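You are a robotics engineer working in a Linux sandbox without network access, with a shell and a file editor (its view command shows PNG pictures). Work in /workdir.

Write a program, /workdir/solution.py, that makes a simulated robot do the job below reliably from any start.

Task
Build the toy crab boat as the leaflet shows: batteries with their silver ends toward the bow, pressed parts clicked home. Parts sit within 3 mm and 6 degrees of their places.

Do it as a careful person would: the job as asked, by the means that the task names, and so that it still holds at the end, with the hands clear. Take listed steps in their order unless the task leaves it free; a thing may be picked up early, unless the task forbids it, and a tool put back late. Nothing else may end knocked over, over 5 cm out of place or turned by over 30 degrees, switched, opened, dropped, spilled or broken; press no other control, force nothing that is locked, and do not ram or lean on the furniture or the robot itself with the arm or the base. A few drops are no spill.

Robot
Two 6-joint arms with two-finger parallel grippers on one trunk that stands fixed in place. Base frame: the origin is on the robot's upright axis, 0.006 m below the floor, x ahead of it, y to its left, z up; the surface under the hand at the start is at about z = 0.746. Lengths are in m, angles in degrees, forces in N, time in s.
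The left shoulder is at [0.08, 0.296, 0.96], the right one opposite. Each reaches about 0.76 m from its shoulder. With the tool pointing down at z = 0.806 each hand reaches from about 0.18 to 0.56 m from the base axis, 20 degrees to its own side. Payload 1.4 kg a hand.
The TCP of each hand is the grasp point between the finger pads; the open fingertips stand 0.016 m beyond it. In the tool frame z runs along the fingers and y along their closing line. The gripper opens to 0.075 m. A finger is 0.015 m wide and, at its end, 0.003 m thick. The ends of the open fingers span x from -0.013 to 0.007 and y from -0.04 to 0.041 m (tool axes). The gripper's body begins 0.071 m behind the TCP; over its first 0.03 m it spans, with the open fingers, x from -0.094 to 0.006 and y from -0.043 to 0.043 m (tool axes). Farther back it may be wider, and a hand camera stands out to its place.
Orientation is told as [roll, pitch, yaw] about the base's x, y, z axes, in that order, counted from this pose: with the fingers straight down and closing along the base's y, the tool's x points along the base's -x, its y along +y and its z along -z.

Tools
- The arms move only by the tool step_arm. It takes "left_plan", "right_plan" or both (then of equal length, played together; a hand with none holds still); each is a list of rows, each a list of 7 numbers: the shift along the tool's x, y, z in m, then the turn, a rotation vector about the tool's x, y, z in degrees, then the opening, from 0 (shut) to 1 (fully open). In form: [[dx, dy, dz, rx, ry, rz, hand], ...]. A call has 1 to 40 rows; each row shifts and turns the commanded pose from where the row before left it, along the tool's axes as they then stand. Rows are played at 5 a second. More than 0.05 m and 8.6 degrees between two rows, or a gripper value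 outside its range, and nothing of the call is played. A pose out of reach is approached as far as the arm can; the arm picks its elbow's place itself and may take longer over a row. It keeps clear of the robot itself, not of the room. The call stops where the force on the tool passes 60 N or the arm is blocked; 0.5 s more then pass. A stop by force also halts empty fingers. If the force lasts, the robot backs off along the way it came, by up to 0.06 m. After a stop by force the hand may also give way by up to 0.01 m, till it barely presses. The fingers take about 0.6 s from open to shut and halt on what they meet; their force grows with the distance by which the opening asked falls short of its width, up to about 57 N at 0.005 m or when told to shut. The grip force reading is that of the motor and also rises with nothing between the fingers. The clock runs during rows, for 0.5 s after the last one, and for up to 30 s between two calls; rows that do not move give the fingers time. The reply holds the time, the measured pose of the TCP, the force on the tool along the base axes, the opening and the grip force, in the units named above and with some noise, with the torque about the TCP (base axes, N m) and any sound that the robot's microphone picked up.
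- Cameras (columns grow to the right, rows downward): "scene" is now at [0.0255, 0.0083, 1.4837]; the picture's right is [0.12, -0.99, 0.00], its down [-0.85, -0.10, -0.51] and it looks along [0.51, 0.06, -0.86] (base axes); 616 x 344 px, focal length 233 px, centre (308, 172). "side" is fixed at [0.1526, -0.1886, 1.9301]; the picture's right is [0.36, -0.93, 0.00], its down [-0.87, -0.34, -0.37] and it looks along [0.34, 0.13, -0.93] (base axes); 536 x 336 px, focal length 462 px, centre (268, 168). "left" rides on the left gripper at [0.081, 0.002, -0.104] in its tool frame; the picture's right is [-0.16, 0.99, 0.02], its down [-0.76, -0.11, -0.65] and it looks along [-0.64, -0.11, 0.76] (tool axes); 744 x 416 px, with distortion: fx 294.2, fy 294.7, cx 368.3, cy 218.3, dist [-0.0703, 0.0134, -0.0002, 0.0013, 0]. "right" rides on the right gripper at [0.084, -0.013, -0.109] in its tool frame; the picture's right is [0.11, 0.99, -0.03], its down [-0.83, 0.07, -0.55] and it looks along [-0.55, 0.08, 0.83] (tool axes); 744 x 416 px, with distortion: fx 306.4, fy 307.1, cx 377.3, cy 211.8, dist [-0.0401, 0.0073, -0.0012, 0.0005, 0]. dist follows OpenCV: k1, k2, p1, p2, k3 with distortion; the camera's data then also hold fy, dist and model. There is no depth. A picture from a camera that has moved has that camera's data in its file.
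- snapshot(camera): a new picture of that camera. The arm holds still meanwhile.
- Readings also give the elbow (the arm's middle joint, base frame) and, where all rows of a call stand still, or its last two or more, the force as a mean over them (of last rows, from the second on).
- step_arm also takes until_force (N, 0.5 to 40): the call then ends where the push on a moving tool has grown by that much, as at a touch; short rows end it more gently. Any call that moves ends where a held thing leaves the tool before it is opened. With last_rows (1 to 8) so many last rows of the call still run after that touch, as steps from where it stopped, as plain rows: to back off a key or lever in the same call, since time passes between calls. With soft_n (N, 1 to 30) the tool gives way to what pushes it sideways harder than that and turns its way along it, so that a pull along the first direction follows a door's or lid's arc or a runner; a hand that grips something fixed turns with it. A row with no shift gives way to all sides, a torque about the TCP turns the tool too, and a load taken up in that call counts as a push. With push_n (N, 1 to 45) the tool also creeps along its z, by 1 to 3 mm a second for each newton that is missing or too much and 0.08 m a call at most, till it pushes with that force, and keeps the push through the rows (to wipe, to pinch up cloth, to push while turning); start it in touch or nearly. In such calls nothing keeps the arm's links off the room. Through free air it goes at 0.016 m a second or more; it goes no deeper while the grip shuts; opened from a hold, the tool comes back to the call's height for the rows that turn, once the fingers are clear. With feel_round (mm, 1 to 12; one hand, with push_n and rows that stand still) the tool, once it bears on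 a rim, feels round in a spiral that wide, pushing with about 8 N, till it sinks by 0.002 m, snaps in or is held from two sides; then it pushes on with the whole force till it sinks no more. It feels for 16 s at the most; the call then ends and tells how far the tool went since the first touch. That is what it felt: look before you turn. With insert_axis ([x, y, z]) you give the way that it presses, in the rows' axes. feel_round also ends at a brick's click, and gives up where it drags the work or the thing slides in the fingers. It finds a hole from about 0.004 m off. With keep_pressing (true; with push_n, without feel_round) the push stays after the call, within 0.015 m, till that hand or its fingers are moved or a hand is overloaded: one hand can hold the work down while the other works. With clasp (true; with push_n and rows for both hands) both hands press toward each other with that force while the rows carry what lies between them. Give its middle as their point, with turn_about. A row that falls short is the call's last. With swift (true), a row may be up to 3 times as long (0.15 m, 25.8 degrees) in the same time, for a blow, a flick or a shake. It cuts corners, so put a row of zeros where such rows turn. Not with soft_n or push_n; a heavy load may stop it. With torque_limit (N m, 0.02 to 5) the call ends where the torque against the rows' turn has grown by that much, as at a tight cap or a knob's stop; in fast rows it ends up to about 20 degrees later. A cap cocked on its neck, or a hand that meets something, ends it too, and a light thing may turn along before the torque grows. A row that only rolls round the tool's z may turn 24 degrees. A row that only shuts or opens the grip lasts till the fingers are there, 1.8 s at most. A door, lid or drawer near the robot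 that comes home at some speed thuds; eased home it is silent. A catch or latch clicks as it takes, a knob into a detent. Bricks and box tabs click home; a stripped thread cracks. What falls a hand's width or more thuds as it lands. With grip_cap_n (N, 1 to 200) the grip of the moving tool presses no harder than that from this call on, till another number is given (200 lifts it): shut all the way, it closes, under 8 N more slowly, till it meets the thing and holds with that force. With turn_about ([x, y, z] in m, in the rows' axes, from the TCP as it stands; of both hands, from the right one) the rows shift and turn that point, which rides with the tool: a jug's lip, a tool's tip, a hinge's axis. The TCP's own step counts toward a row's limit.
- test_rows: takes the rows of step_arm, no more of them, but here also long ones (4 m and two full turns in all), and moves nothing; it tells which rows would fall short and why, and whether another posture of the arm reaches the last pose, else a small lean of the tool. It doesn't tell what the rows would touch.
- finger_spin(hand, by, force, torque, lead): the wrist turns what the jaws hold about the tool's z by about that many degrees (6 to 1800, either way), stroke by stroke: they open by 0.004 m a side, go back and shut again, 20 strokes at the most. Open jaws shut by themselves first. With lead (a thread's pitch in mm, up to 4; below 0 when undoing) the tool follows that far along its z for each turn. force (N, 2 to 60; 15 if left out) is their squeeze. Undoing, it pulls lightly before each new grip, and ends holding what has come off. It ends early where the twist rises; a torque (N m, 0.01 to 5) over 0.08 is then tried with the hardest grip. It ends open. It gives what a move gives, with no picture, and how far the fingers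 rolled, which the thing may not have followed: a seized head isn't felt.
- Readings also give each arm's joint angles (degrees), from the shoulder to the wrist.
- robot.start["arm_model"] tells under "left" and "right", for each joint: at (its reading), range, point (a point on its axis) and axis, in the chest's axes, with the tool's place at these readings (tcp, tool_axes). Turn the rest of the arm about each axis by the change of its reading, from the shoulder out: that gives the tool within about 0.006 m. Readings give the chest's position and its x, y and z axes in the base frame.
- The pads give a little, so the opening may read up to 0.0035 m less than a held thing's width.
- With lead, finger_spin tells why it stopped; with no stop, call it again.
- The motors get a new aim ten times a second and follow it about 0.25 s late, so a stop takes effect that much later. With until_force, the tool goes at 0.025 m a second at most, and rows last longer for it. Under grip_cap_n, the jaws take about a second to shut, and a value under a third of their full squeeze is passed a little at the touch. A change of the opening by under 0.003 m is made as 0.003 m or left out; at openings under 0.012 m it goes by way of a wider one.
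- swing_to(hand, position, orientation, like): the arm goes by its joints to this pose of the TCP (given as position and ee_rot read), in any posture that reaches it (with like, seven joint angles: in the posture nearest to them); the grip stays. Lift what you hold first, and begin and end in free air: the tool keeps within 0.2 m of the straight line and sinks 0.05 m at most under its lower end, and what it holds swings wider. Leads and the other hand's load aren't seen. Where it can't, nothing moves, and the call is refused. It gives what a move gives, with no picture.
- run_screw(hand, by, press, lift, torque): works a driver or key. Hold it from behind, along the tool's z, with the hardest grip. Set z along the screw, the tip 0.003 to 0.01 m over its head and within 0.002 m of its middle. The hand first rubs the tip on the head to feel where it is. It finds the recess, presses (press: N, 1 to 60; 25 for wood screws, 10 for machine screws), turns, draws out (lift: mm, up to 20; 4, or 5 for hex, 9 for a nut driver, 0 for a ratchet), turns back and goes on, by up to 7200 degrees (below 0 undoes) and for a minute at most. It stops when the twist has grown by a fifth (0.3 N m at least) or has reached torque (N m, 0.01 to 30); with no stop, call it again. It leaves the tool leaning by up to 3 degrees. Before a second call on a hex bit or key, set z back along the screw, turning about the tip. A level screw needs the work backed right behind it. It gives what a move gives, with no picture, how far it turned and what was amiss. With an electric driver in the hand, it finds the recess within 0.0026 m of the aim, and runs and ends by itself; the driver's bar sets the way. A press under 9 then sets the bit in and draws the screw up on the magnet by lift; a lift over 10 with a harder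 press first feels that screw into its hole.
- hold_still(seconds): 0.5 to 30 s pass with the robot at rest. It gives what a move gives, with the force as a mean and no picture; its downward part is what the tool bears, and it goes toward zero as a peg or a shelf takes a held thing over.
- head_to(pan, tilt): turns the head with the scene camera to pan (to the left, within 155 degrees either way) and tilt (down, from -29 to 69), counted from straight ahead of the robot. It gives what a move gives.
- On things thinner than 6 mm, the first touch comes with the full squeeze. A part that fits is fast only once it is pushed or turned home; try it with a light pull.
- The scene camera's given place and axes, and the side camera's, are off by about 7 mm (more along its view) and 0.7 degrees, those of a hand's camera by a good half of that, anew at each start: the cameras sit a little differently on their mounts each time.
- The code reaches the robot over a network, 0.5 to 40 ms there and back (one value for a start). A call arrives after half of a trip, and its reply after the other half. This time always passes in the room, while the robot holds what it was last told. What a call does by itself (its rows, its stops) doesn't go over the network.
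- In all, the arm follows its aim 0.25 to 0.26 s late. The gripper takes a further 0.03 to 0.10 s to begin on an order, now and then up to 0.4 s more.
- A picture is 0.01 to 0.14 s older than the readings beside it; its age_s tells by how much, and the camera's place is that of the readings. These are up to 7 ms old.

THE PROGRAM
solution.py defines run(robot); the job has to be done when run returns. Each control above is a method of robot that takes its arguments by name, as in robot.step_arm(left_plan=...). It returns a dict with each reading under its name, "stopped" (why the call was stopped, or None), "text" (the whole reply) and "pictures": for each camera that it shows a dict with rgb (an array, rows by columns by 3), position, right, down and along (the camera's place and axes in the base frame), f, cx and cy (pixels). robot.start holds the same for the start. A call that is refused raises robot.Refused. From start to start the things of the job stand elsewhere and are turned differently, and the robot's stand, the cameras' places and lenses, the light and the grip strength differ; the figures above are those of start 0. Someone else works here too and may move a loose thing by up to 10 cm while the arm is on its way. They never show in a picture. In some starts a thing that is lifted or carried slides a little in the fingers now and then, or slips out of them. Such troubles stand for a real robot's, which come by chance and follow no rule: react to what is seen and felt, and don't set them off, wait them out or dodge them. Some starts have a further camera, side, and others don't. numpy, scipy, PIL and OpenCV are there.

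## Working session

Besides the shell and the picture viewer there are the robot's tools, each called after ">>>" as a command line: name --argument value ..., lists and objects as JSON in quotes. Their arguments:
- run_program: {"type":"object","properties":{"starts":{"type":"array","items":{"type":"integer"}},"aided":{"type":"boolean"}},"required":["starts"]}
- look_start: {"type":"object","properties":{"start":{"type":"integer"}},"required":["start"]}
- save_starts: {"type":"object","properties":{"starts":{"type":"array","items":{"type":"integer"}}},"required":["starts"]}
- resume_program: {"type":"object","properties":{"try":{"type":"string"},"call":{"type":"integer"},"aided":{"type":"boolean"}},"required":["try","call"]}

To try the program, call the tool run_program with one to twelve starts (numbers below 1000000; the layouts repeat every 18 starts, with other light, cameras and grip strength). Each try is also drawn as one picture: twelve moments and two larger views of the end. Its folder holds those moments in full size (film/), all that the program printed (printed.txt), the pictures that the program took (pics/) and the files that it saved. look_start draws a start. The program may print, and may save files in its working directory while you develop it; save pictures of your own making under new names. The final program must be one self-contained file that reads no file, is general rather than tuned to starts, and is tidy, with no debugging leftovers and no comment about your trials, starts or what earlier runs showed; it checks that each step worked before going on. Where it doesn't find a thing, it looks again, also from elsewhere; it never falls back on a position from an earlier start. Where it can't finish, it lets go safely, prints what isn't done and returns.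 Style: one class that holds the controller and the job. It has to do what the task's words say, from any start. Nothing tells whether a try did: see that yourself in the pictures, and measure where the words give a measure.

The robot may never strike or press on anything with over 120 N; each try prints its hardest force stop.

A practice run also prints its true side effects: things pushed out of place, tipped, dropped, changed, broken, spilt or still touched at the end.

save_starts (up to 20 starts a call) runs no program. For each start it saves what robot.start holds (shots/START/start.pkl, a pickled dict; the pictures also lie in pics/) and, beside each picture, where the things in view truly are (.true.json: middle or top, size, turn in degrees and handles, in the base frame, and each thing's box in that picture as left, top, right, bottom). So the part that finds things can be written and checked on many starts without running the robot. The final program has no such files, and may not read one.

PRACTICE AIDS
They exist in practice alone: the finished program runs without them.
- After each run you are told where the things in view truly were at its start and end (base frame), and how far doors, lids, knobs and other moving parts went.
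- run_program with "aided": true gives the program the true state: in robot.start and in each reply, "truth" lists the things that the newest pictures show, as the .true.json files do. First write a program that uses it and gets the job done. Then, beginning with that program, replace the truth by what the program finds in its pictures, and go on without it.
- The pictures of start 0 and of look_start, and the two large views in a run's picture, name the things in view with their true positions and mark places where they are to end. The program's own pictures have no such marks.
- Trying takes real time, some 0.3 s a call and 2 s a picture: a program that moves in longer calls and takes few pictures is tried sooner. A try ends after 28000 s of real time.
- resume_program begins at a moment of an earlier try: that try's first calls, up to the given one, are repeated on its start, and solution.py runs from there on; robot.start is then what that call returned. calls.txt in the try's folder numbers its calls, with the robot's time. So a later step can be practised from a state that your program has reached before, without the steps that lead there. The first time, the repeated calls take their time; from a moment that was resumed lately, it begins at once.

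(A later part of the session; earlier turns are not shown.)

```bash
cd /workdir && cat src/60_control.py src/62_look.py
```

```text
# ---------------------------------------------------------------- the controller and the job

PARKED = (40, -10, 90, 70, 0, 0)
FULL_OPENING = 75
PROBES = ((0, 0), (0, 0.8, -0.8), (0, -0.8, 0.8), (0, 1.5, -1.5), (0, -1.1, 1.1), (0, 2, -2))
ASIDES = np.vstack([far * turn(Z, np.arange(0, 360, every))[:, :3, 0] for far, every in ((7, 60), (14, 36))])
SIDE_LIGHTS = ("red light", "green light")
TWISTS = (1.5, 3, 4.5, -1.5, -3, -4.5, -6, 1.5, 3, 4.5, 6, 0)
SWINGS = [side * way for way in range(12, 90, 14) for side in (1, -1)]
SURVEY = [(45, 20, 100, 80, -35, 55), (10, 40, 60, 75, -40, 85), (40, -5, 105, 70, -30, 105),
          (10, 10, 110, 50, -35, 105),
          (-45, 20, 85, 80, 35, 100), (-30, 15, 115, -10, 30, 105), (-25, 25, 90, 0, -5, 55), (-45, 30, 65, 80, 0, 10),
          (-15, 25, 95, 80, 40, -55), (-50, 10, 115, 60, 45, -85), (-30, -5, 130, 30, 45, -95),
          (15, -15, 130, 35, 30, -110),
          (15, 35, 80, 50, 40, -105), (15, 45, 55, 70, 30, -110), (-25, 40, 40, 80, -10, -80), (10, 35, 60, 80, 0, 0)]


class BoatBuilder:
    """Surveys the table, then fetches and fits the parts in the leaflet's order."""

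    def __init__(self, robot):
        self.robot, self.rng = robot, np.random.default_rng(0)
        self.arms = {hand: Record(hand=hand, faults=FAULT_MEAN, asked=FULL_OPENING, held=None, grasp=None)
                     for hand in SIDE}
        self.trunk, self.things = Record(mesh=TRUNK_MESH, pose=np.eye(4)), []
        self.top, self.scale, self.clicks = None, 1.0, 0
        self.read(robot.start)
        for arm in self.arms.values():
            arm.aim, arm.extra_lead = arm.joints, np.zeros((2, 6))
            arm.lens = new_view(robot.start["pictures"][arm.hand])

    # ------------------------------------------------------------ talking to the robot

    def listen(self, reply):
        self.clicks += len(re.findall(r"heard:.*(?:click|snap)", reply["text"]))

    def read(self, reply):
        """Takes in a reply; the tool's pose sharpens the rounded joint angles."""
        self.reply = reply
        self.listen(reply)
        for hand, arm in self.arms.items():
            given, side = np.array(reply[hand + "_joint angles"]), SIDE[hand]
            joints = (given[[0, 1, 3, 4, 5, 6]] - (0, 0, 0, 0, 90, 0)) * (-side, 1, 1, 1, side, side)
            rot = Rotation.from_euler("xyz", reply[hand + "_ee_rot"], degrees=True).as_matrix() @ TOOL[:3, :3]
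            frames = arm_frames(arm_root(hand), joints)
            off = np.r_[1000 * np.array(reply[hand + "_position"]) - frames[6, :3, 3],
                        six_of(pose(rot) @ inverse(frames[6]))[3:]]
            weight = np.repeat([1, 57], 3)
            rows = jacobian(frames, frames[6, :3, 3]) * weight[:, None]
            arm.joints = joints + np.linalg.solve(rows.T @ rows + np.eye(6), rows.T @ (off * weight))
            arm.opening, arm.squeeze = 1000 * reply[hand + "_opening"], reply[hand + "_grasp_force"]
            arm.force = np.array(reply[hand + "_contact_force"])

    def call(self, control, **arguments):
        """Tells whether the robot took the call."""
        try:
            self.read(getattr(self.robot, control)(**arguments))
        except self.robot.Refused:
            return False
        return True

    def swing(self, arm, joints):
        """Goes by the joints through free air; then the arm's aim, which drifts over many rows, is known again."""
        tool = tool_pose(arm_root(arm.hand), joints)
        angles = Rotation.from_matrix(tool[:3, :3] @ TOOL[:3, :3]).as_euler("xyz", degrees=True)
        taken = self.call("swing_to", hand=arm.hand, position=(tool[:3, 3] / 1000).tolist(),
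                          orientation=angles.tolist())
        arm.aim = np.array(joints, float) if taken else arm.aim

    def play(self, arm, aims, **options):
        """Gives the motors one aim after the other; tells whether all were played. A stop loses both arms' aims."""
        aims = in_steps(np.vstack([arm.aim, aims]), 45, 8)
        for first in range(0, len(aims), 40):
            chunk = np.vstack([arm.aim, aims[first:first + 40]])
            tools = tool_pose(arm_root(arm.hand), chunk)
            steps = six_of(inverse(tools[:-1]) @ tools[1:])
            rows = np.c_[steps[:, :3] / 1000, np.degrees(steps[:, 3:]), np.full(len(steps), arm.asked / FULL_OPENING)]
            if not self.call("step_arm", **{arm.hand + "_plan": rows.tolist()}, **options):
                return False
            arm.aim = chunk[-1]
            if self.reply["stopped"] or "out of reach" in self.reply["text"]:
                for one in (arm, self.other(arm)):
                    one.aim = np.clip(one.joints, JOINT_LOW, JOINT_HIGH)
                    self.swing(one, one.aim)
                return False
        return True

    # ------------------------------------------------------------ moving

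    def other(self, arm):
        return next(one for one in self.arms.values() if one is not arm)

    def posture(self, arm):
        """Where the arm's links truly stand."""
        return true_joints(arm.joints, lean_of(arm.joints, arm.aim), arm.faults)

    def tool(self, arm):
        return tool_pose(arm.root, self.posture(arm))

    def aims_for(self, arm, postures, ways):
        """The aims that bring the links to postures, with the joints sliding the given ways."""
        joints = 2 * postures - true_joints(postures, 0.9 * ways, arm.faults)
        return joints + friction_lead(joints, ways)

    def glide(self, arm, postures, pace=40, **options):
        """Goes through postures at so many millimetres a row, leading each joint by its friction."""
        way = in_steps(np.vstack([self.posture(arm), postures]), pace / 8, min(pace / 5, 7) / 8)
        gone = np.arange(4, len(way) - 5, 8).tolist() + [max(len(way) - back, 0) for back in (4, 1, 1, 1)]
        way = np.vstack([self.posture(arm), way[gone]])
        ways, sliding = [], np.clip((arm.aim - arm.joints) / abs(friction_lead(arm.joints, 1)), -1, 1)
        for change in np.diff(way, axis=0):
            sliding = np.clip(sliding + change / 0.15, -1, 1)
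            ways.append(sliding)
        return self.play(arm, self.aims_for(arm, way[1:], np.array(ways)), **options)

    def slide(self, arm, tool, pace=12, **options):
        """Goes straight to a tool pose."""
        start = self.tool(arm)
        tools = start @ nudge(np.linspace(0, 1, 7)[1:, None] * six_of(inverse(start) @ tool))
        postures = np.clip(solve_arm(arm.root, tools), JOINT_LOW - 2 + arm.faults[0], JOINT_HIGH + 2 + arm.faults[0])
        return self.glide(arm, postures, pace, **options)

    def obstacles(self, arm, *without):
        """What an arm has to keep clear of."""
        return obstacles_of(self.others(arm.held, *without) + [self.trunk] + self.bodies_of(self.other(arm)))

    def bodies_of(self, arm, own=False):
        return arm_bodies(arm_frames(arm.root, self.posture(arm)), arm.opening, arm.mount, own)

    def scene(self):
        return [thing for thing in self.things if thing.pose is not None]

    def travel(self, arm, goal):
        """Goes round the obstacles to a posture; tells whether it got there."""
        way = find_way(arm, self.obstacles(arm), self.posture(arm), goal, max(arm.opening, arm.asked), self.rng)
        if way is None or not self.glide(arm, np.repeat(way[1:], 8, 0)[:-7], 30 if arm.held else 40):
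            return False
        self.swing(arm, arm.aim)
        return True

    def resting_aim(self, arm):
        """The aim nearest to the present one at which friction safely holds every joint."""
        share = np.array([0.6, 0.6, np.clip(1 - 2.6 * elbow_jitter(arm.joints), 0, 0.6), 0.35, 0.45, 0.6])
        return arm.joints + np.clip(arm.aim - arm.joints, *(friction_lead(arm.joints, way) for way in (-share, share)))

    def settle(self, arm, target, offset, allowed, tries=10):
        """Steps single joints till the tool's pose times offset is at target.

        allowed weighs the miss (shift and turn along the room's axes) so that a length of one is near enough.
        Joints stick and then jump, so the set of them is moved that is likeliest to end close."""
        jitter = elbow_jitter(arm.joints)
        least, noise = np.array([.15, .45, 1.5 * jitter, .35, .1, .12]), np.array([.08, .2, jitter, .17, .07, .09])
        for attempt in range(tries + 1):
            frames = arm_frames(arm.root, self.posture(arm))
            now = frames[6] @ offset
            miss = allowed @ np.r_[target[:3, 3] - now[:3, 3], six_of(target @ inverse(now))[3:]]
            if length(miss) < 1 + 0.06 * attempt or attempt == tries:
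                return length(miss)
            effect = allowed @ jacobian(frames, now[:3, 3])
            moving = np.array(list(itertools.product((0, 1), repeat=6))[1:])
            steps = np.linalg.pinv(np.concatenate([effect * moving[:, None], np.tile(np.eye(6) / 4, (63, 1, 1))], 1))
            steps = moving * (steps[..., :len(miss)] @ miss)
            steps = np.sign(steps) * np.maximum(abs(steps), least)
            scatter = moving @ (length(effect.T) * noise) ** 2
            cost = length(steps @ effect.T - miss) ** 2 + scatter / 3 + length(steps) ** 2 / 8
            change, before = steps[cost.argmin()], arm.joints
            way, side = np.sign(change), ((change > 0).astype(int), np.arange(6))
            lead, rest = friction_lead(before, way), friction_lead(before, 0)
            kept = self.resting_aim(arm) - before
            aim = before + np.where(way, change + lead + way * arm.extra_lead[side], kept)
            if not self.play(arm, [before + np.where(way, (lead + rest) / 2, kept), aim, aim]):
                return np.inf
            short = np.clip(way * (before + change - arm.joints), -0.4, 0.4)
            arm.extra_lead[side] = np.clip(arm.extra_lead[side] + short * np.minimum(0.4, 0.07 / noise), -0.4, 0.8)
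    # ------------------------------------------------------------ looking

    def snapshot(self, arm):
        """A picture from an arm's camera, with the state of both arms."""
        reply = self.robot.snapshot(camera=arm.hand)
        self.listen(reply)
        view = new_view(reply["pictures"][arm.hand])
        view.hand, view.arms = arm.hand, dict(zip(self.arms, copies(self.arms.values())))
        return view

    def look(self, arm):
        """A picture from an arm's camera, with the pose that the calibrated arm gives it."""
        view = self.snapshot(arm)
        frames = arm_frames(arm.root, self.posture(arm))
        view.pose = frames[6] @ arm.mount
        outward = np.r_[unit((frames[3] - frames[1])[:3, 3]) @ view.pose[:3, :3], 0, 0, 0] * reach_doubt(arm.joints)
        view.slack = np.diag(np.repeat([0.7, 0.002], 3) ** 2) + np.outer(outward, outward)
        view.robot = [body for one in self.arms.values() for body in self.bodies_of(one, one is arm)]
        view.white, view.odds = arm.white, arm.odds
        return view

    def park(self, arm):
        """Takes an arm out of the way; the other one goes first if it has to."""
        for one in (arm, self.other(arm), arm):
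            parked = mirrored(one.hand, PARKED)
            if not one.held and (abs(self.posture(one) - parked).max() < 6 or self.travel(one, parked)) and one is arm:
                return

    def others(self, *without):
        return [thing for thing in self.scene() if not among(thing, without)]

    def look_at(self, points, part, count, distance, views=()):
        """Adds so many pictures of the points to the views, from different sides; the part hides nothing."""
        views = list(views)
        arm = min((arm for arm in self.arms.values() if not arm.held),
                  key=lambda arm: length(points.mean(0) - arm.root[:3, 3]))
        arm.asked = 0
        self.park(self.other(arm))
        for _ in range(count):
            plan = plan_view(arm, points, self.others(part), self.obstacles(arm), [view.pose[:3, 3] for view in views],
                             distance, self.rng)
            if plan.posture is not None and self.travel(arm, plan.posture):
                views.append(self.look(arm))
        return views

    def close_views(self, part, views=()):
        """Makes up two close pictures of a part."""
        points = carry(part.pose, surface_points(part.mesh, 24)[0])
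        return self.look_at(points, part, 2 - len(views), 120 + part.mesh.radius, views) if len(views) < 2 else views

    def spots_round(self, part, middle, reach, spacing):
        """Places within reach of a point on which a part could lie."""
        spots = grid(middle - reach, middle + reach, spacing).reshape(-1, 3)
        spots = spots[inside(self.top, spots) > 0]
        spots[:, 2], owners = ground_under(spots, self.others(part))
        return spots[np.array([thing.kind != "leaflet" for thing in self.others(part)] + [True])[owners]]

    def search(self, part, views, middle, reach):
        """Seeks a part within reach of a point, however it may lie."""
        scene, spots = self.others(part), self.spots_round(part, middle, reach, 12 if part.kind in BIG else 4)
        for view in views:
            index_colours(view, self.top, scene)
        found = []
        for rests, count, lean in ((part.rests[:2], 8, 0), (part.rests, 20, 10)):
            if not found or found[0].score < 0.52:
                found += filter(None, [find_thing(views, part, spots, scene, rests, self.rng, count, lean)])
        return max(found, key=lambda one: one.score, default=None)

    def inspect(self, part, place):
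        """Takes two close looks at a place where a part may lie, and fits the part to them."""
        part.pose = place
        views = self.close_views(part)
        if not views:
            return views
        if (abs(carry(inverse(self.named("hull").pose), place[:3, 3])[:2]) < (230, 70)).all():
            self.see_boat(views, part)
        found = best_mimic(views, part, fitted(views, part, place, self.others(part), 4), self.others(part), 4)
        if found.score < 0.55:
            rival = self.search(part, views, carry(place, part.mesh.middle), 14)
            found = rival if rival and rival.score > found.score + 0.08 else found
        mistakable = part.kind == "ballast" or carry(found.pose, part.mesh.corners)[:, 2].min() > 3
        part.pose, part.sure = found.pose, found.score > (0.45 if mistakable else 0.36)
        return views

    def locate(self, part):
        """Looks where a part should be, then round that place, and at last all over the table."""
        place, views = part.pose, []
        middle = self.named("hull").pose[:3, 3] + 100 * X if place is None else carry(place, part.mesh.middle)
        if place is not None:
            views = self.inspect(part, place)
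        cells = grid((300, -600), (750, 650), 200).reshape(-1, 3)
        for cell, reach in [(middle, 50), (middle, 140)] + [(cell, 120)
                                                            for cell in cells[length(cells - middle).argsort()]]:
            spots = self.spots_round(part, cell, reach, reach / 6) + 6 * Z
            if part.sure or len(spots) < 20:
                continue
            part.pose, views = place, views[-4:]
            for _ in range(1 if reach < 100 else 3):
                unseen = ~view_ranks(views[-2:], spots, self.others(part), 2).any(0) if views else []
                views = self.look_at(spots[unseen] if np.sum(unseen) > 8 else spots, part, 1, 130 + reach / 2, views)
            found = views and self.search(part, views, cell, reach)
            views += self.inspect(part, found.pose) if found else []
        part.pose = part.pose if part.sure else place
        return part.sure

    def see_boat(self, views, part):
        """Fits the boat, which slides on its slipway, to pictures that were taken for a part."""
        boat = [thing for thing in self.others(part) if thing.fitted]
        hull = boat[0]
        for _ in range(3):
            cameras, places, fits = [view.pose for view in views], np.array([thing.pose for thing in boat]), []
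            for ahead in (0, -7, 7):
                place_all(views + boat, [*cameras, *pose(at=ahead * hull.pose[:3, 0]) @ places])
                movers = camera_movers(views) + [(boat, upright_spread(hull.pose, 4, 0.2, 0.2, 1))]
                fit = fit_edges(views, self.scene() + [TABLE], boat, movers, (20, 12, 6), lights=LIGHTS)
                fits.append((fit.scores @ fit.counts / (fit.counts.sum() + 60), [one.pose for one in views + boat]))
            score, best = max(fits, key=lambda fit: fit[0])
            place_all(views + boat, best if score > 0.25 else [*cameras, *places])
            if apart(hull.pose, places[0])[0] < 4:
                break

    def refit(self, part, views, spread, base=None, held=False):
        """Fits a part to new pictures, and with it the boat, by the base that the part goes on.

        A held part rides with the first view."""
        bodies, movers = [part], camera_movers(views) + [([part], spread)]
        if held:
            movers[0][0].append(part)
        if base:
            bodies.append(base)
            boat = [thing for thing in self.others(part) if thing.fitted]
            movers.append((boat, upright_spread(boat[0].pose, 1, 0.3, 0.3, 0.5)))
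        focus = None if part.kind in BIG else carry(part.pose, part.mesh.middle * (1, 1, 0))
        raised = carry(part.pose, part.mesh.corners)[:, 2].min() > 3
        reaches = (18, 10, 5, 3)[bool(base) or all(np.trace(view.slack) < 4 for view in views):]
        return fit_edges(views, self.scene() + [TABLE], bodies, movers, reaches, focus=focus,
                         lights=LIGHTS[:4 if raised else 1])

    def best_fit(self, part, views, guesses, base, held=False, more=(), enough=0):
        """Fits a part from each guess (a doubt, a pose and its spread), and from more while none is good enough.

        The part, the views and the boat stay as the best fit leaves them."""
        movers, fits = views + self.scene(), []
        before = [one.pose for one in movers]
        for doubt, place, spread in [*guesses, *more]:
            if len(fits) < len(guesses) or max(fit.score for fit in fits) < enough:
                place_all(movers + [part], before + [place])
                score = self.refit(part, views, spread, base, held).scores[0]
                fits.append(Record(score=score - doubt, doubt=doubt, places=[one.pose for one in movers]))
        best = max(fits, key=lambda fit: fit.score)
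        place_all(movers, best.places)
        return best
```

```bash
cd /workdir && cat src/63_survey.py src/66_job.py
```

```text
    # ------------------------------------------------------------ the survey

    def survey(self):
        """Pictures of the table from many postures of both arms."""
        views, self.things, self.trunk.pose = [], [], np.eye(4)
        for arm in self.arms.values():
            self.swing(arm, mirrored(arm.hand, PARKED))
            self.set_fingers(arm, 0)
        for arm in self.arms.values():
            for posture in mirrored(arm.hand, SURVEY):
                self.play(arm, [posture] * 4)
                views.append(self.snapshot(arm))
            self.play(arm, [mirrored(arm.hand, PARKED)])
        return views

    def calibrate(self, views):
        """Finds the faults of both arms and the true poses of the pictures; gives the places of the marks in them."""
        own = [[view for view in views if view.hand == hand] for hand in self.arms]
        joints, aims = (np.array([[vars(view.arms[view.hand])[key] for view in some] for some in own])
                        for key in ("joints", "aim"))
        mounts = [nudge(six_of(inverse(tool_pose(arm_root(hand), read)) @ [view.pose for view in some]).mean(0))
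                  for hand, read, some in zip(self.arms, joints, own)]

        def predict(faults):
            return np.vstack([tool_pose(arm_root(hand) @ nudge(fault[4]), true_joints(read, lean_of(read, aim), fault))
                              @ mount @ nudge(fault[3])
                              for hand, fault, read, aim, mount in zip(self.arms, faults.reshape(2, -1, 6), joints,
                                                                       aims, mounts)])

        marks = [find_marks(view, mask) for some in own for mask in [finger_mask(some)] for view in some]
        faults, cameras, marks = bundle_adjust(track_marks(views, marks), predict)
        for arm, fault, mount in zip(self.arms.values(), faults, mounts):
            for state in [arm] + [view.arms[arm.hand] for view in views]:
                state.faults, state.mount = fault, mount @ nudge(fault[3])
                state.root = arm_root(arm.hand) @ nudge(fault[4])
        for view, camera in zip(views, cameras):
            view.pose, view.slack = camera, np.diag(np.repeat([0.2, 0.0006], 3) ** 2)
            view.robot = [body for state in view.arms.values()
                          for body in self.bodies_of(state, state.hand == view.hand)]
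        return marks

    def level_by(self, plane, views):
        """Counts all places from a plane."""
        back = inverse(plane)
        for one in views + [body for view in views for body in view.robot] + self.scene() + [self.trunk]:
            one.pose = back @ one.pose
        for arm in self.arms.values():
            arm.root = back @ arm.root

    def find_table(self, views, marks):
        """Finds the table's height, colour and outline, and the leaflet that stands on it."""
        plane = plane_pose(marks[(abs(marks - (520, -50, 750)) < (230, 520, 45)).all(1)], 0.04)
        self.level_by(plane, views)
        for arm in self.arms.values():
            own = [view for view in views if view.hand == arm.hand]
            arm.white = table_white(own)
            arm.odds = paint_odds(arm.white)
            for view in own:
                view.white, view.odds = arm.white, arm.odds
        self.top = find_table_top(views)
        self.things = list(filter(None, [find_leaflet(carry(inverse(plane), marks), self.rng)]))

    def find_big_things(self, views):
        """Finds the hull on its slipway, the deck and the rack, and by them the kit's size; tells whether it did."""
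        self.scale = 1.0
        for kinds, stretch in ((["hull on slipway", "hull", "slipway"], 0.06), (["deck"] * 2, 0.02),
                               (["rack"] * 2, 1e-6)):
            thing, scene = new_thing(kinds[0], self.scale), self.scene()
            for view in views:
                index_colours(view, self.top, scene)
            spots = open_spots(views, self.top, scene, self.top.min(0), (800, self.top[:, 1].max()), 12)
            found = find_thing(views, thing, spots, scene, thing.rests[:1], self.rng, stretch=stretch)
            if not found:
                return thing.kind == "rack"
            self.scale *= found.grown
            self.things += [new_thing(kind, self.scale, found.pose) for kind in kinds[1:]]
        feet = [carry(thing.pose, oblong(160, 60, 0)) for thing in self.things if thing.kind in BIG]
        self.level_by(plane_pose(np.vstack(feet), 0.5), views)
        return True

    def find_parts(self, views):
        """Finds the small parts: first as they mostly lie, then patch by patch in any way.

        Those that don't show have no pose."""
        scene = self.scene()
        parts = [new_thing(kind, self.scale) for kind in DESIGNS for step in STEPS if step.kind == kind != "deck"]
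        self.things += parts
        for view in views:
            index_colours(view, self.top, scene)
        spots = open_spots(views, self.top, scene, self.top.min(0), (850, self.top[:, 1].max()), 4)
        spots = spots[np.min([length((spots - arm.root[:3, 3])[:, :2]) for arm in self.arms.values()], 0) < 800]
        for thorough, part in itertools.product((False, True), parts):
            if part.pose is not None:
                continue
            rests = part.rests if thorough else part.rests[:DESIGNS[part.kind].usual]
            patches = thorough * (spots // 250) @ (100, 1, 0)
            finds = [find_thing(views, part, spots[patches == patch], self.scene(), rests, self.rng)
                     for patch in set(patches)]
            found = max(filter(None, finds), key=lambda one: one.score, default=None)
            if found and (thorough or found.score > 0.45):
                part.pose, part.sure = found.pose, found.score > 0.45
                for view in views:
                    covered = silhouette(view, [part])
                    view.code[covered], view.grain[covered] = 3 * len(SHADES), 0
                filled = np.vstack([surface_points(part.mesh, 600)[0] * (share, share, 1) for share in (1, 0.6, 0.2)])
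                spots = spots[cKDTree(carry(part.pose, filled) * (1, 1, 0.3)).query(spots)[0] > 6]
        feet = [corners[corners[:, 2].argmin()] for part in parts if part.sure
                for corners in [carry(part.pose, part.mesh.corners)]]
        feet += [carry(thing.pose, oblong(160, 60, 0))[::2] for thing in self.things if thing.kind in BIG]
        self.level_by(plane_pose(np.vstack(feet), 0.45), views)
    # ------------------------------------------------------------ choosing moves

    def named(self, kind):
        return next(thing for thing in self.things if thing.kind == kind)

    def goal_of(self, step):
        """Where a step's part sits in the boat."""
        base = self.named(step.base)
        place = base.pose if base.fitted else self.goal_of(next(one for one in STEPS if one.kind == step.base))
        return place @ pose(at=self.scale * step.at)

    def seat_of(self, part, step):
        """Of the poses that look like the goal, the one nearest to the part's."""
        seats = self.goal_of(step) @ lookalikes(part, 1)
        return seats[apart(seats, part.pose)[1].argmin()]

    def seated(self, part, step):
        middle = pose(at=part.mesh.middle)
        far, turned = apart(part.pose @ middle, self.seat_of(part, step) @ middle)
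        return far < 2.2 and turned < 4

    def engaged(self, part, step):
        """Whether a part has begun to go in all round, so that it can be pressed home."""
        off = carry(part.pose, part.mesh.corners) - carry(self.seat_of(part, step), part.mesh.corners)
        return length(off.mean(0)[:2]) < 5 and length(off).max() < 10 and off[:,
                                                                              2].max() < step.entry * self.scale - 0.5

    def on_peg(self, part, step):
        goal = self.goal_of(step)
        return part.kind in FLATS and apart(part.pose, goal)[0] < 2.5 and angle(part.pose[:3, 2], goal[:3, 2]) < 4

    def errand(self, part, step):
        """What the planning of a part's way to its seat needs."""
        part.grips = part.grips or grips_of(part, self.scale, self.arms["left"])
        return Record(part=part, goals=shift(z=step.drop) @ self.goal_of(step) @ lookalikes(part, 10),
                      rise=step.entry + 25,
                      obstacles=obstacles_of(self.others(part) + [self.trunk]))

    def plan_direct(self, errand, start, limit=np.inf):
        return best_move(self.arms.values(), errand.part, start, errand.goals, errand.rise, errand.obstacles, limit)

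    def onward_costs(self, errand, stops):
        """About what it costs to go on to the seat from each stop."""
        costs = link_costs(self.arms.values(), errand.part, stops, errand.goals, errand.rise, errand.obstacles)
        return np.minimum(costs, 100 + length(stops[:, :2, 3] - (380, 0)) / 20)

    def plan_stop(self, errand, limit=np.inf):
        """A move to a free place on the table from which the part can go on, if it costs less than limit."""
        arms, part, obstacles = self.arms.values(), errand.part, errand.obstacles
        starts = part.pose @ lookalikes(part, 10)
        lying = angle(starts[:, None, 2, :3], part.rests[:, 2, :3]).min(0).argmin()
        stops = free_stops(part, part.rests[sorted({0, lying})], self.top, obstacles, self.rng, 200)
        toward, onward = link_costs(arms, part, stops, starts, LIFT, obstacles), self.onward_costs(errand, stops)
        if onward.min() < 100 < min((toward + onward).min(), limit):
            onward = np.minimum(onward + 100, 100 + link_costs(arms, part, stops, stops[onward < 100], LIFT))
        crowd = np.maximum(110 - obstacles[1].query(stops[:, :3, 3] + 90 * Z)[0], 0) / 20
        total, best, tried = toward + onward, None, 0
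        for number in np.argsort(total + crowd):
            if tried >= (6 if limit < 100 else 30) or not total[number] < limit:
                break
            first, tried = best_move(arms, part, part.pose, stops[number] @ lookalikes(part, 10), LIFT, obstacles,
                                     limit), tried + 1
            if first:
                second = onward[number] < 100 and self.plan_direct(errand, first.goal, limit - first.cost)
                cost = first.cost + (second.cost if second else max(onward[number], 100))
                if cost < limit:
                    best, limit = first, cost
        return best

    def free_stop(self, errand, arm, start, grip):
        """A free place on the table where an arm can leave a part, lying as at start, that it holds by this grip."""
        part = errand.part
        middle = carry(start, part.mesh.middle)
        rest = shift(-middle[0], -middle[1], -carry(start, part.mesh.corners)[:, 2].min()) @ start
        stops = free_stops(part, rest[None], self.top, errand.obstacles, self.rng, 1500)
        tools = stops @ grip
        cost = posture_cost(arm, np.array([tools, shift(z=LIFT) @ tools, tools @ shift(z=-BACK_OFF)])).max(0)
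        cost[ball_room(errand.obstacles, shift(z=8) @ tools, hand_balls(arm, 60, True), 6) < 2] = np.inf
        kept = np.flatnonzero(np.isfinite(cost))[:150]
        return stops[kept[(cost[kept] + self.onward_costs(errand, stops[kept])).argmin()]] if len(kept) else None

    def plan_fetch(self, errand):
        """A move by a rough grip to a free place on the table."""
        move = cheapest(plan_snatch(arm, errand.part, errand.obstacles, self.rng) for arm in 3 * [*self.arms.values()])
        if not move or move.cost > 24 + 2 * errand.part.moves:
            return None
        move.goal = self.free_stop(errand, move.arm, errand.part.pose, move.grip)
        return None if move.goal is None else move

    # ------------------------------------------------------------ the job

    def advance(self, part, step, may_seat=True):
        """Takes a part to its seat or to a handier place, or rakes it nearer; tells whether there was such a move."""
        errand, start = self.errand(part, step), part.pose
        part.moves += 1
        move = direct = may_seat and self.plan_direct(errand, start)
        if not direct or direct.cost > (30 if part.kind == "mast" else 18):
            move = self.plan_stop(errand, 1.15 * direct.cost if direct else np.inf) or direct or self.plan_fetch(errand)
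        if not move:
            move = cheapest(plan_rake(arm, part, self.top, errand.obstacles, self.rng) for arm in self.arms.values())
            if move:
                self.rake(part, move)
            return bool(move)
        arm, picked = move.arm, self.pick(part, move)
        if picked:
            self.seat(part, step, move) if move is direct else self.set_down(arm, move.goal)
        for _ in range(3):
            if self.holding(arm):
                stop = self.free_stop(errand, arm, start @ move.grip @ arm.grasp, inverse(arm.grasp))
                self.set_down(arm, start if stop is None else stop)
                part.sure = False
        if move.centre is None:
            part.sure = False
        else:
            far, turned = apart(part.grips.tools, (lookalikes(part, 30) @ move.hold)[:, None])
            part.grips.costs += (1 if picked else 2) * ((far < 12) & (turned < 20)).any(0)
        return not arm.held

    def fetch(self, part):
        """Brings a part to a handier place ahead of its turn."""
        step = next(step for step in STEPS if step.kind == part.kind)
        return (part.sure or self.locate(part)) and self.advance(part, step, False) and (part.sure or self.locate(part))

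    def loose_parts(self):
        return [thing for thing in self.scene() if thing.kind in HOLDS and thing.kind not in BIG and not thing.fitted]

    def make_room(self, part):
        """Takes away the nearest loose part that may be in the way of another; tells whether it did."""
        near = sorted(self.loose_parts(), key=lambda thing: apart(thing.pose, part.pose)[0])
        return any(self.fetch(thing) for thing in near if 0 < apart(thing.pose, part.pose)[0] < 130 + part.mesh.radius)

    def gather(self):
        """Fetches the parts that would lie out of reach behind the finished boat."""
        boat = [new_thing(step.kind, self.scale, self.goal_of(step)) for step in STEPS]
        keel = carry(self.named("hull").pose, np.outer(np.linspace(-180, 180, 19), X))
        for _ in range(3):
            for part in sorted(self.loose_parts(), key=lambda thing: -length(thing.pose[:3, 3] - keel[9])):
                shoulder = min((arm.root for arm in self.arms.values()), key=lambda root: apart(root, part.pose)[0])
                line = np.linspace(part.pose[:2, 3], shoulder[:2, 3], 30)[3:]
                if length(line[:, None] - keel[:, :2]).min() < 90:
                    part.grips = part.grips or grips_of(part, self.scale, self.arms["left"])
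                    obstacles = obstacles_of(self.others(part) + boat)
                    if not best_move(self.arms.values(), part, part.pose, part.pose[None], LIFT, obstacles, 24):
                        self.fetch(part)

    def fit_part(self, part, step):
        """Does one step of the leaflet; whatever goes wrong, it looks and goes on from what it sees."""
        self.clicks = nudged = stuck = 0
        for _ in range(26):
            if stuck == 3 or any(arm.held for arm in self.arms.values()) or not (part.sure or self.locate(part)):
                break
            if self.seated(part, step) and (self.clicks or not len(step.press)):
                part.fitted = True
                break
            nudged += 1
            if nudged < 4 and len(step.press) and self.engaged(part, step):
                self.tamp(part, step)
            elif not (nudged < 6 and self.on_peg(part, step) and self.swivel(part, step)):
                nudged = 0
                if not self.advance(part, step):
                    if stuck:
                        self.make_room(part)
                    part.sure, stuck = False, stuck + 1
        return part.fitted

    def review(self):
        """Sees that later steps have not turned the parts that swivel; gives those that it can't set right."""
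        undone = []
        for step in STEPS:
            if step.kind in FLATS:
                part = self.named(step.kind)
                part.fitted = False
                self.check_seat(part, step)
                undone += [] if self.fit_part(part, step) else [step]
        return undone

    def explore(self):
        """Calibrates the arms and finds the kit; tells whether the hull and the deck were found."""
        for _ in range(3):
            views = self.survey()
            self.find_table(views, self.calibrate(views))
            if self.find_big_things(views):
                self.find_parts(views)
                return True
        return False

    def assemble(self, steps):
        """Does the steps one after the other; gives those that are left undone."""
        for number, step in enumerate(steps):
            if step.kind == "deck":
                self.gather()
            spare = [thing for thing in self.things if thing.kind == step.kind and not thing.fitted]
            if not self.fit_part(max(spare, key=lambda thing: thing.sure), step):
                return steps[number:]
        return self.review()

    def build(self):
        """Does the whole job and leaves the hands clear of it."""
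        undone = self.assemble(STEPS) if self.explore() else STEPS
        for arm in self.arms.values():
            if self.holding(arm):
                self.slide(arm, shift(z=-2 * LIFT) @ self.tool(arm), until_force=15)
                self.let_go(arm)
            self.park(arm)
        print("Not fitted: " + ", ".join(step.kind for step in undone) if undone else "The boat is built.")


def run(robot):
    BoatBuilder(robot).build()
```

```bash
cd /workdir && cat src/64_handle.py
```

```text
    # ------------------------------------------------------------ taking and leaving parts

    def set_fingers(self, arm, opening, **options):
        arm.asked = opening
        self.play(arm, [arm.aim] * 4, **options)

    def holding(self, arm):
        """Whether the hand still has its part; keeps the part's pose up to date."""
        part = arm.held
        if part:
            part.pose = self.tool(arm) @ arm.grasp
            if arm.opening < min(arm.width - 4, 2.5):
                lowest = carry(part.pose, part.mesh.corners)[:, 2].min()
                part.pose = shift(z=ground_under(part.pose[None, :3, 3], self.others(part))[0][0] - lowest) @ part.pose
                part.sure, arm.held = False, None
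        return bool(arm.held)

    def let_go(self, arm):
        """Opens the hand a little, then as wide as leaves it most room, and draws it back along its fingers."""
        self.holding(arm)
        arm.held = None
        way, obstacles = self.tool(arm) @ shift(z=[0, -8, -25, -BACK_OFF]), self.obstacles(arm)
        openings = np.clip(arm.width + np.array([24, 18, 12, 8, 5]), arm.opening + 5, FULL_OPENING)
        rooms = [ball_room(obstacles, way, hand_balls(arm, opening), 10, False).min() for opening in openings]
        self.set_fingers(arm, openings[-1])
        self.set_fingers(arm, openings[np.argmax(rooms)])
        self.slide(arm, shift(z=2) @ self.tool(arm) @ shift(z=-BACK_OFF))

    def sight(self, arm, part):
        """Fits a part to a picture of the hand that is about to touch it, unless it is hidden there.

        Gives its pose as that arm reckons it, and how well it fits."""
        view, known = self.look(arm), part.pose
        reckoned = view.pose
        fit = self.refit(part, [view], upright_spread(known, 2, 0.7, 0.7, 4))
        if fit.counts[0] < 25:
            part.pose = known
            return known, 1
        return reckoned @ inverse(view.pose) @ part.pose, fit.scores[0]

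    def reach(self, arm, tool, loose=1, pace=12):
        """Goes straight to a tool pose, and settles the pads there."""
        if apart(tool, self.tool(arm))[0] > 4:
            self.slide(arm, tool, pace)
        self.settle(arm, tool @ PAD, PAD, np.diag([1, 1, 0.6, 40, 40, 40]) / loose, 5)

    def approach(self, part, move, side):
        """Takes the hand to its place at a part from one side; gives the part's pose in the hand, or None."""
        arm, start = move.arm, part.pose
        self.park(self.other(arm))
        arm.asked = move.opening
        if not self.travel(arm, solve_arm(arm.root, pose(at=BACK_OFF * side) @ start @ move.grip)):
            return None
        reckoned, score = self.sight(arm, part)
        far, turned = apart(part.pose @ move.grip, start @ move.grip)
        if score < 0.27 or far > 8 or turned > 12:
            part.pose, part.sure = start, False
            return None
        for back, loose in ((16, 2.5 if move.opening else 1.2), (0, 1), (0, 1)):
            if not back and reach_doubt(arm.joints) > 1:
                closer, score = self.sight(arm, part)
                reckoned = closer if 0.27 < score < 1 else reckoned
            self.reach(arm, pose(at=back * side) @ reckoned @ move.grip, loose)
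        off = ((self.tool(arm) - reckoned @ move.grip) @ PAD)[:3, 3]
        if move.opening and off[:2] @ side[:2] > 1.2:  # the slanting fingers have met the table early
            self.reach(arm, shift(z=np.clip(off[2] + 1.2, 1.2, 3.2)) @ reckoned @ move.grip)
        return inverse(self.tool(arm)) @ reckoned

    def pick(self, part, move):
        """Takes a part as planned and lifts it; tells whether the hand has it."""
        arm, grasp = move.arm, self.approach(part, move, -(part.pose @ move.grip)[:3, 2])
        if grasp is None:
            return False
        for squeeze in (7, 40):
            self.set_fingers(arm, 0, grip_cap_n=squeeze)
        if move.centre is not None:
            line, centre = grasp[:3, :3] @ move.grip[:3, 1], carry(grasp, move.centre)
            grasp = pose(at=centre * (1, 0, 1)) @ nudge([0, 0, 0, *np.cross(line, Y)]) @ pose(at=-centre) @ grasp
        arm.held, arm.grasp, arm.first_grasp, arm.width, arm.match = part, grasp, grasp, move.width, 1
        least, most = (-np.inf, 5) if move.centre is None else (-4.5, 5 if part.kind == "drum" else 2.5)
        if self.holding(arm) and least < arm.opening - move.width < most:
            opening, aside = arm.opening, sidestep(arm, self.tool(arm), obstacles_of(self.others(part)))
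            if aside.any():
                self.slide(arm, pose(at=aside + 6 * Z) @ self.tool(arm), 4)
            self.slide(arm, shift(z=LIFT) @ self.tool(arm))
            if self.holding(arm):
                if abs(arm.opening - opening) > 0.5:
                    self.see_grasp(arm, [self.look(arm)])
                    arm.match = 1
                return True
        part.sure = False
        self.let_go(arm)
        return False

    def see_grasp(self, arm, views, base=None):
        """Sees how the held part lies in the hand, whose own picture is the first; tells whether the part showed.

        A part that has slid between the pads is sought along them."""
        part, tool = arm.held, views[0].pose @ inverse(arm.mount)

        def guesses(doubt, grasps):
            return [(doubt, tool @ grasp, grasp_spread(part.mesh, grasp) / (1 if doubt else 5)) for grasp in grasps]

        likely = guesses(0, [arm.first_grasp]) + guesses(0.05, [arm.grasp])
        if base and arm.match == 1:
            likely += guesses(0.12, arm.grasp @ part.mimics)
        sags = pose(at=np.outer(np.arange(5, min(part.mesh.radius, 45), 5), -unit(tool[2, :3] * (1, 0, 1))))
        slides = PAD @ nudge(self.rng.normal(size=(20, 6)) * (4, 0, 4, 0, 0.2, 0)) @ inverse(PAD)
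        slides = np.vstack([sags, pose(at=ASIDES[:, [0, 2, 1]]), slides]) @ arm.grasp
        enough = np.clip(0.8 * arm.match, 0.2, 0.52 if part.mesh.radius > 20 else 0.3)
        fit = self.best_fit(part, views, likely, base, True, guesses(0.12, slides), enough)
        arm.grasp, arm.match = arm.mount @ inverse(views[0].pose) @ part.pose, fit.score
        arm.first_grasp = arm.grasp if fit.doubt else arm.first_grasp
        return fit.score > 0.15

    def force_lead(self, arm, point, forces):
        """How far the aim has to be ahead of the joints for the hand to lean on a point with each force."""
        levers = np.degrees(jacobian(arm_frames(arm.root, self.posture(arm)), point)[:3]) / 1000
        return np.array(forces) @ levers / STIFFNESS

    def push(self, arm, point, forces, aim=None):
        """Leans on a point that the hand touches with one force after the other, on top of an aim."""
        aims = (arm.joints if aim is None else aim) + self.force_lead(arm, point, forces)
        allowed = np.less(np.transpose(apart(tool_pose(arm.root, aims), tool_pose(arm.root, arm.joints))),
                          MOST_LEAD).all(1)
        return self.play(arm, np.clip([arm.aim, *aims[allowed]], JOINT_LOW - 3, JOINT_HIGH + 3))

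    def set_down(self, arm, goal):
        """Puts the held part on the table."""
        part = arm.held
        if self.travel(arm, solve_arm(arm.root, shift(z=LIFT) @ goal @ inverse(arm.grasp))) and self.holding(arm):
            planned = goal @ inverse(arm.grasp)
            self.see_grasp(arm, [self.look(arm)])
            if apart(planned @ arm.grasp, goal)[1] > 8:
                goal = shift(z=-carry(planned @ arm.grasp, part.mesh.corners)[:, 2].min()) @ planned @ arm.grasp
            self.slide(arm, shift(z=5) @ goal @ inverse(arm.grasp))
            self.settle(arm, shift(z=5) @ goal, arm.grasp, np.diag([.2, .2, .4, 50, 50, 10]), 4)
            self.slide(arm, shift(z=-2) @ goal @ inverse(arm.grasp), 4)
            self.push(arm, goal[:3, 3], [0 * Z])
            if self.holding(arm):
                self.let_go(arm)
                part.pose = levelled(part, part.pose)

    def rake(self, part, move):
        """Slides a part over the table with the shut fingers."""
        arm = move.arm
        if self.approach(part, move, Z) is not None:
            start, tip = self.tool(arm), carry(self.tool(arm), FINGERTIP)
            forces = np.outer(np.arange(8) > 0, unit(move.stroke)) - 2.5 * Z
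            postures = solve_arm(arm.root, pose(at=np.linspace(0, move.stroke, 8) - 3 * Z) @ start)
            self.glide(arm, postures + self.force_lead(arm, tip, forces), 3)
            gone = (carry(self.tool(arm), FINGERTIP) - tip) * (1, 1, 0)
            self.slide(arm, shift(z=LIFT) @ self.tool(arm))
            part.pose, part.sure = pose(at=0.7 * gone) @ part.pose, False

    # ------------------------------------------------------------ putting parts in

    def line_up(self, arm, step):
        """Sees the held part and its seat with both cameras; gives the seat as this arm reckons it, or None."""
        views = [self.look(arm), self.look(self.other(arm))]
        reckoned = views[0].pose
        if not self.holding(arm):
            return None
        self.see_boat(views, arm.held)
        seen, seat = self.see_grasp(arm, views, self.named(step.base)), self.seat_of(arm.held, step)
        return reckoned @ inverse(views[0].pose) @ seat if seen and apart(seat, arm.held.pose)[1] < 25 else None

    def shoulder_arc(self, arm, point, rise):
        """The turn of the shoulder that raises a point by so much: its degrees and its pose."""
        frames = arm_frames(arm.root, self.posture(arm))
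        degrees = rise / jacobian(frames, point)[2, 1]
        return degrees, frames[1] @ turn(Y, degrees) @ inverse(frames[1])

    def hover(self, arm, mouth, loose):
        """Settles the held part where the shoulder alone will take it down into its seat's mouth."""
        over = self.shoulder_arc(arm, mouth[:3, 3], 5)[1] @ mouth
        drift = (over - mouth)[:2, 3] / 5
        swing = np.clip(arm.held.mesh.radius * (arm.held.kind != "mast"), 15, 120) / 0.5
        allowed = np.diag([1 / 0.4, 1 / 0.4, 1 / 2.5, max(swing / 3, 30), max(swing / 3, 30), swing]) / loose
        allowed[:2, 2] = -drift * allowed[0, 0]
        return self.settle(arm, over, arm.grasp, allowed)

    def height_over(self, arm, seat):
        return (self.tool(arm) @ arm.grasp - seat)[2, 3]

    def bow(self, arm, point, rise):
        """Raises or lowers a point by the shoulder alone, so that the other joints stay stuck where they are."""
        shoulder, degrees = np.eye(6)[1], self.shoulder_arc(arm, point, rise)[0]
        lead = friction_lead(arm.joints, np.sign(degrees))[1]
        start = self.resting_aim(arm) * (1 - shoulder) + arm.joints * shoulder
        self.play(arm, start + np.outer(lead + degrees * np.array([0, .25, .5, .75, 1, 1]), shoulder))

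    def twist_in(self, arm, seat):
        """Lowers the deck and twists it to and fro till it has sunk over both its pegs; tells whether it has."""
        self.bow(arm, seat[:3, 3], -self.height_over(arm, seat))
        aim, wrist, last = arm.aim, np.eye(6)[5], 0
        for twist in (0, *TWISTS):
            if self.height_over(arm, seat) > 2.5:
                self.push(arm, seat[:3, 3], -2 * Z, aim + np.outer([*np.linspace(last, twist, 4), twist], wrist))
                last = twist
        self.play(arm, [np.where(wrist, arm.joints, aim)])
        return self.height_over(arm, seat) < 3.4

    def rub(self, arm, seat, depth):
        """Leans a part that rests on its seat's rim this way and that, ever harder, till it has sunk to that depth."""
        point, aim, last = seat[:3, 3], arm.aim, 0 * Z
        ways = turn(Z, heading(point - arm.root[:3, 3]))[:3, :2].T
        along, across = -np.sign(ways @ (self.tool(arm) @ arm.grasp - seat)[:3, 3])[:, None] * ways
        for way, beyond in ((along, -0.7), (across, 1.5), (-across, 1.5), (across, -0.3), (along, 0.7), (-along, 0.7)):
            for force in np.outer((1.2, 1.6, 2, 2.5, 3, 3.5), way):
                off = (self.tool(arm) @ arm.grasp - seat)[:3, 3]
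                if off[2] > depth and off @ way < beyond and not self.clicks:
                    if not self.push(arm, point, [*np.linspace(last, force, 3 + int(length(force - last)))[1:], force],
                                     aim):
                        return
                    last = force
        self.push(arm, point, [last / 2, 0 * Z, 0 * Z], aim)

    def caught(self, arm, step):
        """Whether the held light is seen to be on its peg, on which it hardly sinks before it is pressed."""
        part, views = arm.held, [self.look(arm), self.look(self.other(arm))]
        if not self.holding(arm):
            return False
        self.see_boat(views, part)
        part.pose = views[0].pose @ inverse(arm.mount) @ arm.grasp
        self.refit(part, views, grasp_spread(part.mesh, arm.grasp) / 20, self.named(step.base), True)
        off = (part.pose - self.seat_of(part, step))[:3, 3]
        return length(off[:2]) < (2.2 if off[2] < step.entry * self.scale - 1.2 else 1.3)

    def insert(self, arm, step, seat):
        """Lowers the held part from over its seat; tells whether it went in."""
        if step.kind == "deck":
            return self.twist_in(arm, seat) or self.clicks > 0
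        entry, point = step.entry * self.scale, seat[:3, 3]
        self.bow(arm, point, entry - 4 - self.height_over(arm, seat))
        if self.height_over(arm, seat) > entry - 2.5:
            self.push(arm, point, np.outer([1, 2, 2], -Z), arm.aim)
        if step.kind in SIDE_LIGHTS:
            return self.clicks > 0 or self.caught(arm, step)
        if entry - 2.5 < self.height_over(arm, seat) < entry + 5:
            self.rub(arm, seat, entry - 2.5)
        if step.drop + 2 < self.height_over(arm, seat) < entry - 1.5:
            self.slide(arm, shift(z=step.drop - self.height_over(arm, seat)) @ self.tool(arm), 3)
        if step.drop + 1 < self.height_over(arm, seat) < entry - 1.5 and not len(step.press):
            self.press_home(arm, (3,))
        return self.height_over(arm, seat) < entry - 1.5 or self.clicks > 0

    def press_home(self, arm, forces):
        """Presses down harder and harder, leaning a little the hand's way, till something clicks."""
        frames = arm_frames(arm.root, self.posture(arm))
        point = carry(frames[6], FINGERTIP)
        lean = unit(point - frames[3, :3, 3]) * (1, 1, 0)
        way, aim, last = lean * min(1, 0.18 / length(lean)) - Z, arm.aim, 0
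        for force in forces:
            if not self.clicks:
                if not self.push(arm, point, np.outer([*np.linspace(last, force, 4)[1:], force], way), aim):
                    return
                last = force
        self.push(arm, point, np.outer(np.linspace(last, 0, 5)[1:], way), aim)

    def watch(self, arm, goal, entry, eyes):
        """Takes the other hand's camera to where it sees the held part go to its goal; adds that place to the eyes."""
        part, watcher, tool = arm.held, self.other(arm), goal @ inverse(arm.grasp)
        worker = [arm_bodies(arm_frames(arm.root, solve_arm(arm.root, place)), arm.opening, arm.mount, False)
                  for place in (shift(z=entry) @ tool, tool, tool @ shift(z=-BACK_OFF))]
        points = carry(shift(z=[0, entry + 5]) @ goal, surface_points(part.mesh, 40)[0]).reshape(-1, 3)
        watcher.asked = 0
        obstacles = obstacles_of(sum(worker, self.scene() + [self.trunk]))
        for _ in range(3):
            plan = plan_view(watcher, points, self.others(part) + worker[0], obstacles,
                             [(tool @ arm.mount)[:3, 3]] + eyes[-1:], 130 + 80 * (part.kind in BIG), self.rng)
            if plan.posture is not None and self.travel(watcher, plan.posture):
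                eyes.append((self.tool(watcher) @ watcher.mount)[:3, 3])
                return
            self.park(watcher)

    def thread(self, arm, step, goal):
        """Lines the held part up and lowers it, again and again a little aside, till it goes in.

        Gives how high over its seat it has come to rest, or None."""
        entry, obstacles, eyes, miss = step.entry * self.scale, obstacles_of(self.others(arm.held)), [], 0
        outward = turn(Z, heading(goal[:3, 3] - arm.root[:3, 3]))[:3, 0]
        for attempt, asides in enumerate(PROBES):
            if (attempt % 2 == 0 or miss > 10) and self.holding(arm):
                self.watch(arm, goal, entry, eyes)
            for loose in (2, 1, 1, 1)[attempt > 0:]:
                seat, was = self.line_up(arm, step), self.tool(arm)
                if seat is None or not self.fits_in(arm, shift(z=step.drop + np.array([2, entry])) @ seat, obstacles):
                    return None
                mouth = shift(z=entry - 0.5) @ seat
                if apart(seat, was @ arm.grasp)[1] > 2.5:
                    self.slide(arm, shift(z=9) @ mouth @ inverse(arm.grasp), 4)
                miss = self.hover(arm, mouth, loose)
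                far, turned = apart(was, self.tool(arm))
                if np.isinf(miss) or loose == 1 and miss < 2 and far * reach_doubt(arm.joints) < 4 and turned < 3:
                    break
            for number, aside in enumerate(asides):
                miss = self.hover(arm, pose(at=aside * outward) @ mouth, 1) if number else miss
                if miss > 10 or not self.holding(arm):
                    break
                if self.insert(arm, step, seat):
                    return self.height_over(arm, seat) if self.holding(arm) else None
                self.bow(arm, seat[:3, 3], 6)
                self.swing(arm, np.clip(arm.aim, JOINT_LOW - 2, JOINT_HIGH + 2))
        return None

    def seat(self, part, step, move):
        """Takes the held part to its seat, with the other hand's camera watching, and puts it in."""
        arm, entry, goal = move.arm, step.entry * self.scale, shift(z=-step.drop) @ move.goal
        above = solve_arm(arm.root, shift(z=entry + 25) @ move.goal @ inverse(arm.grasp))
        if not (self.travel(arm, above) and self.holding(arm)):
            return
        self.slide(arm, shift(z=entry + 14) @ goal @ inverse(arm.grasp))
        height, eyes = self.thread(arm, step, goal), [arm, self.other(arm)]
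        if height is not None and len(step.press) and not self.clicks:
            self.park(eyes.pop())
            self.press_home(arm, (3, 7, 12, 18) + (26, 34, 42) * (part.kind in BIG))
            if step.kind in SIDE_LIGHTS and not self.clicks:
                if self.caught(arm, step):
                    self.press_home(arm, (10, 18, 24, 30, 36, 42))
                else:
                    height = None
        if height is None:
            self.slide(arm, shift(z=20) @ self.tool(arm))
            self.park(self.other(arm))
            return
        self.push(arm, goal[:3, 3], [-Z])
        self.let_go(arm)
        self.check_seat(part, step, [self.look(one) for one in eyes], height > step.drop + 0.5)

    def fits_in(self, arm, places, obstacles):
        """Whether the hand reaches, and has room, with its part in all of these places."""
        tools = places @ inverse(arm.grasp)
        return (joint_room(solve_arm(arm.root, tools) - arm.faults[0]).min() > -1
                and ball_room(obstacles, tools, hand_balls(arm, arm.opening), 1).min() > -1)

    def tamp(self, part, step):
        """Presses a part that lies in its seat with the shut fingers, till it clicks."""
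        for point in self.scale * step.press:
            if part.clicked or not self.engaged(part, step):
                return
            point = carry(inverse(self.seat_of(part, step)) @ self.goal_of(step), point)
            obstacles = obstacles_of(self.scene() + [self.trunk])
            move = cheapest(plan_tamp(arm, part, point, obstacles, self.rng) for arm in self.arms.values())
            if move:
                if self.approach(part, move, Z) is not None:
                    self.bow(move.arm, carry(part.pose, point), -5)
                    self.press_home(move.arm, (4, 10, 17, 25) + (33, 40, 47, 54) * (part.kind not in SIDE_LIGHTS))
                    self.slide(move.arm, shift(z=BACK_OFF) @ self.tool(move.arm))
                self.check_seat(part, step, [self.look(move.arm)])

    def swivel(self, part, step):
        """Turns a part on its peg: the fingers lead it loosely by a flat, then shut on it; tells whether they did."""
        flat = Record(twins=AS_IT_IS, axis=None, grips=grips_of(part, self.scale, self.arms["left"], FLATS))
        obstacles = obstacles_of(self.others(part) + [self.trunk])
        for share in (1, 0.5):
            goal = part.pose @ turn(Z, share * heading((inverse(part.pose) @ self.seat_of(part, step))[:3, 0]))
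            move = best_move(self.arms.values(), flat, part.pose, goal[None], 0, obstacles)
            grasp = self.approach(part, move, -(part.pose @ move.grip)[:3, 2]) if move else None
            if grasp is not None:
                arm, swing = move.arm, turn(Z, heading((inverse(part.pose) @ goal)[:3, 0]))
                tool, arm.width, part.pose = self.tool(arm) @ grasp @ swing @ move.grip, move.width, part.pose @ swing
                self.set_fingers(arm, move.width + 8)
                self.reach(arm, tool, 0.7, 4)
                self.set_fingers(arm, 0, grip_cap_n=10)
                self.let_go(arm)
                self.check_seat(part, step, [self.look(arm)])
                return True
        return False

    def check_seat(self, part, step, views=(), felt_high=False):
        """Sees how a part lies at its seat; it counts as seated unless another pose fits clearly better."""
        part.clicked = len(step.press) > 0 and self.clicks > 0
        views = views if part.clicked else self.close_views(part, views)
        self.see_boat(views, part)
        seat, swivels = self.seat_of(part, step), part.kind in FLATS
        snug, loose = (upright_spread(seat, *spread) + swivel_spread(part.mesh, 0 * Z, Z, 8 * swivels)
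                       for spread in ((0.5, 0.4, 0.5, 1), (2, 3, 6, 6)))
        guesses = [(0, seat, snug)] + [(0.02, seat @ turn(Z, way), snug) for way in SWINGS if swivels]
        if not part.clicked:
            goal = self.goal_of(step)
            guesses += [(0.07, shift(z=rise) @ seat, loose) for rise in (0, step.entry / 2)]
            guesses += [(-0.02 if felt_high else 0.02, place @ inverse(goal) @ seat, 4 * snug)
                        for place in goal @ cocked(part, step.entry)]
        beside = [(0.12, pose(at=aside) @ seat, loose) for aside in ASIDES if not part.clicked]
        fit = self.best_fit(part, views, guesses, self.named(step.base), False, beside, 0.55)
        part.sure = fit.score > 0.25 or part.clicked
        off = carry(part.pose, part.mesh.middle) - carry(self.seat_of(part, step), part.mesh.middle)
        # A creel's round back doesn't show how it leans, but it lies this low only with its whole base in the frame.
        if part.clicked or part.kind == "creel" and length(off) < 2.5 and off[2] < 1.6:
            part.pose = self.seat_of(part, step)
```

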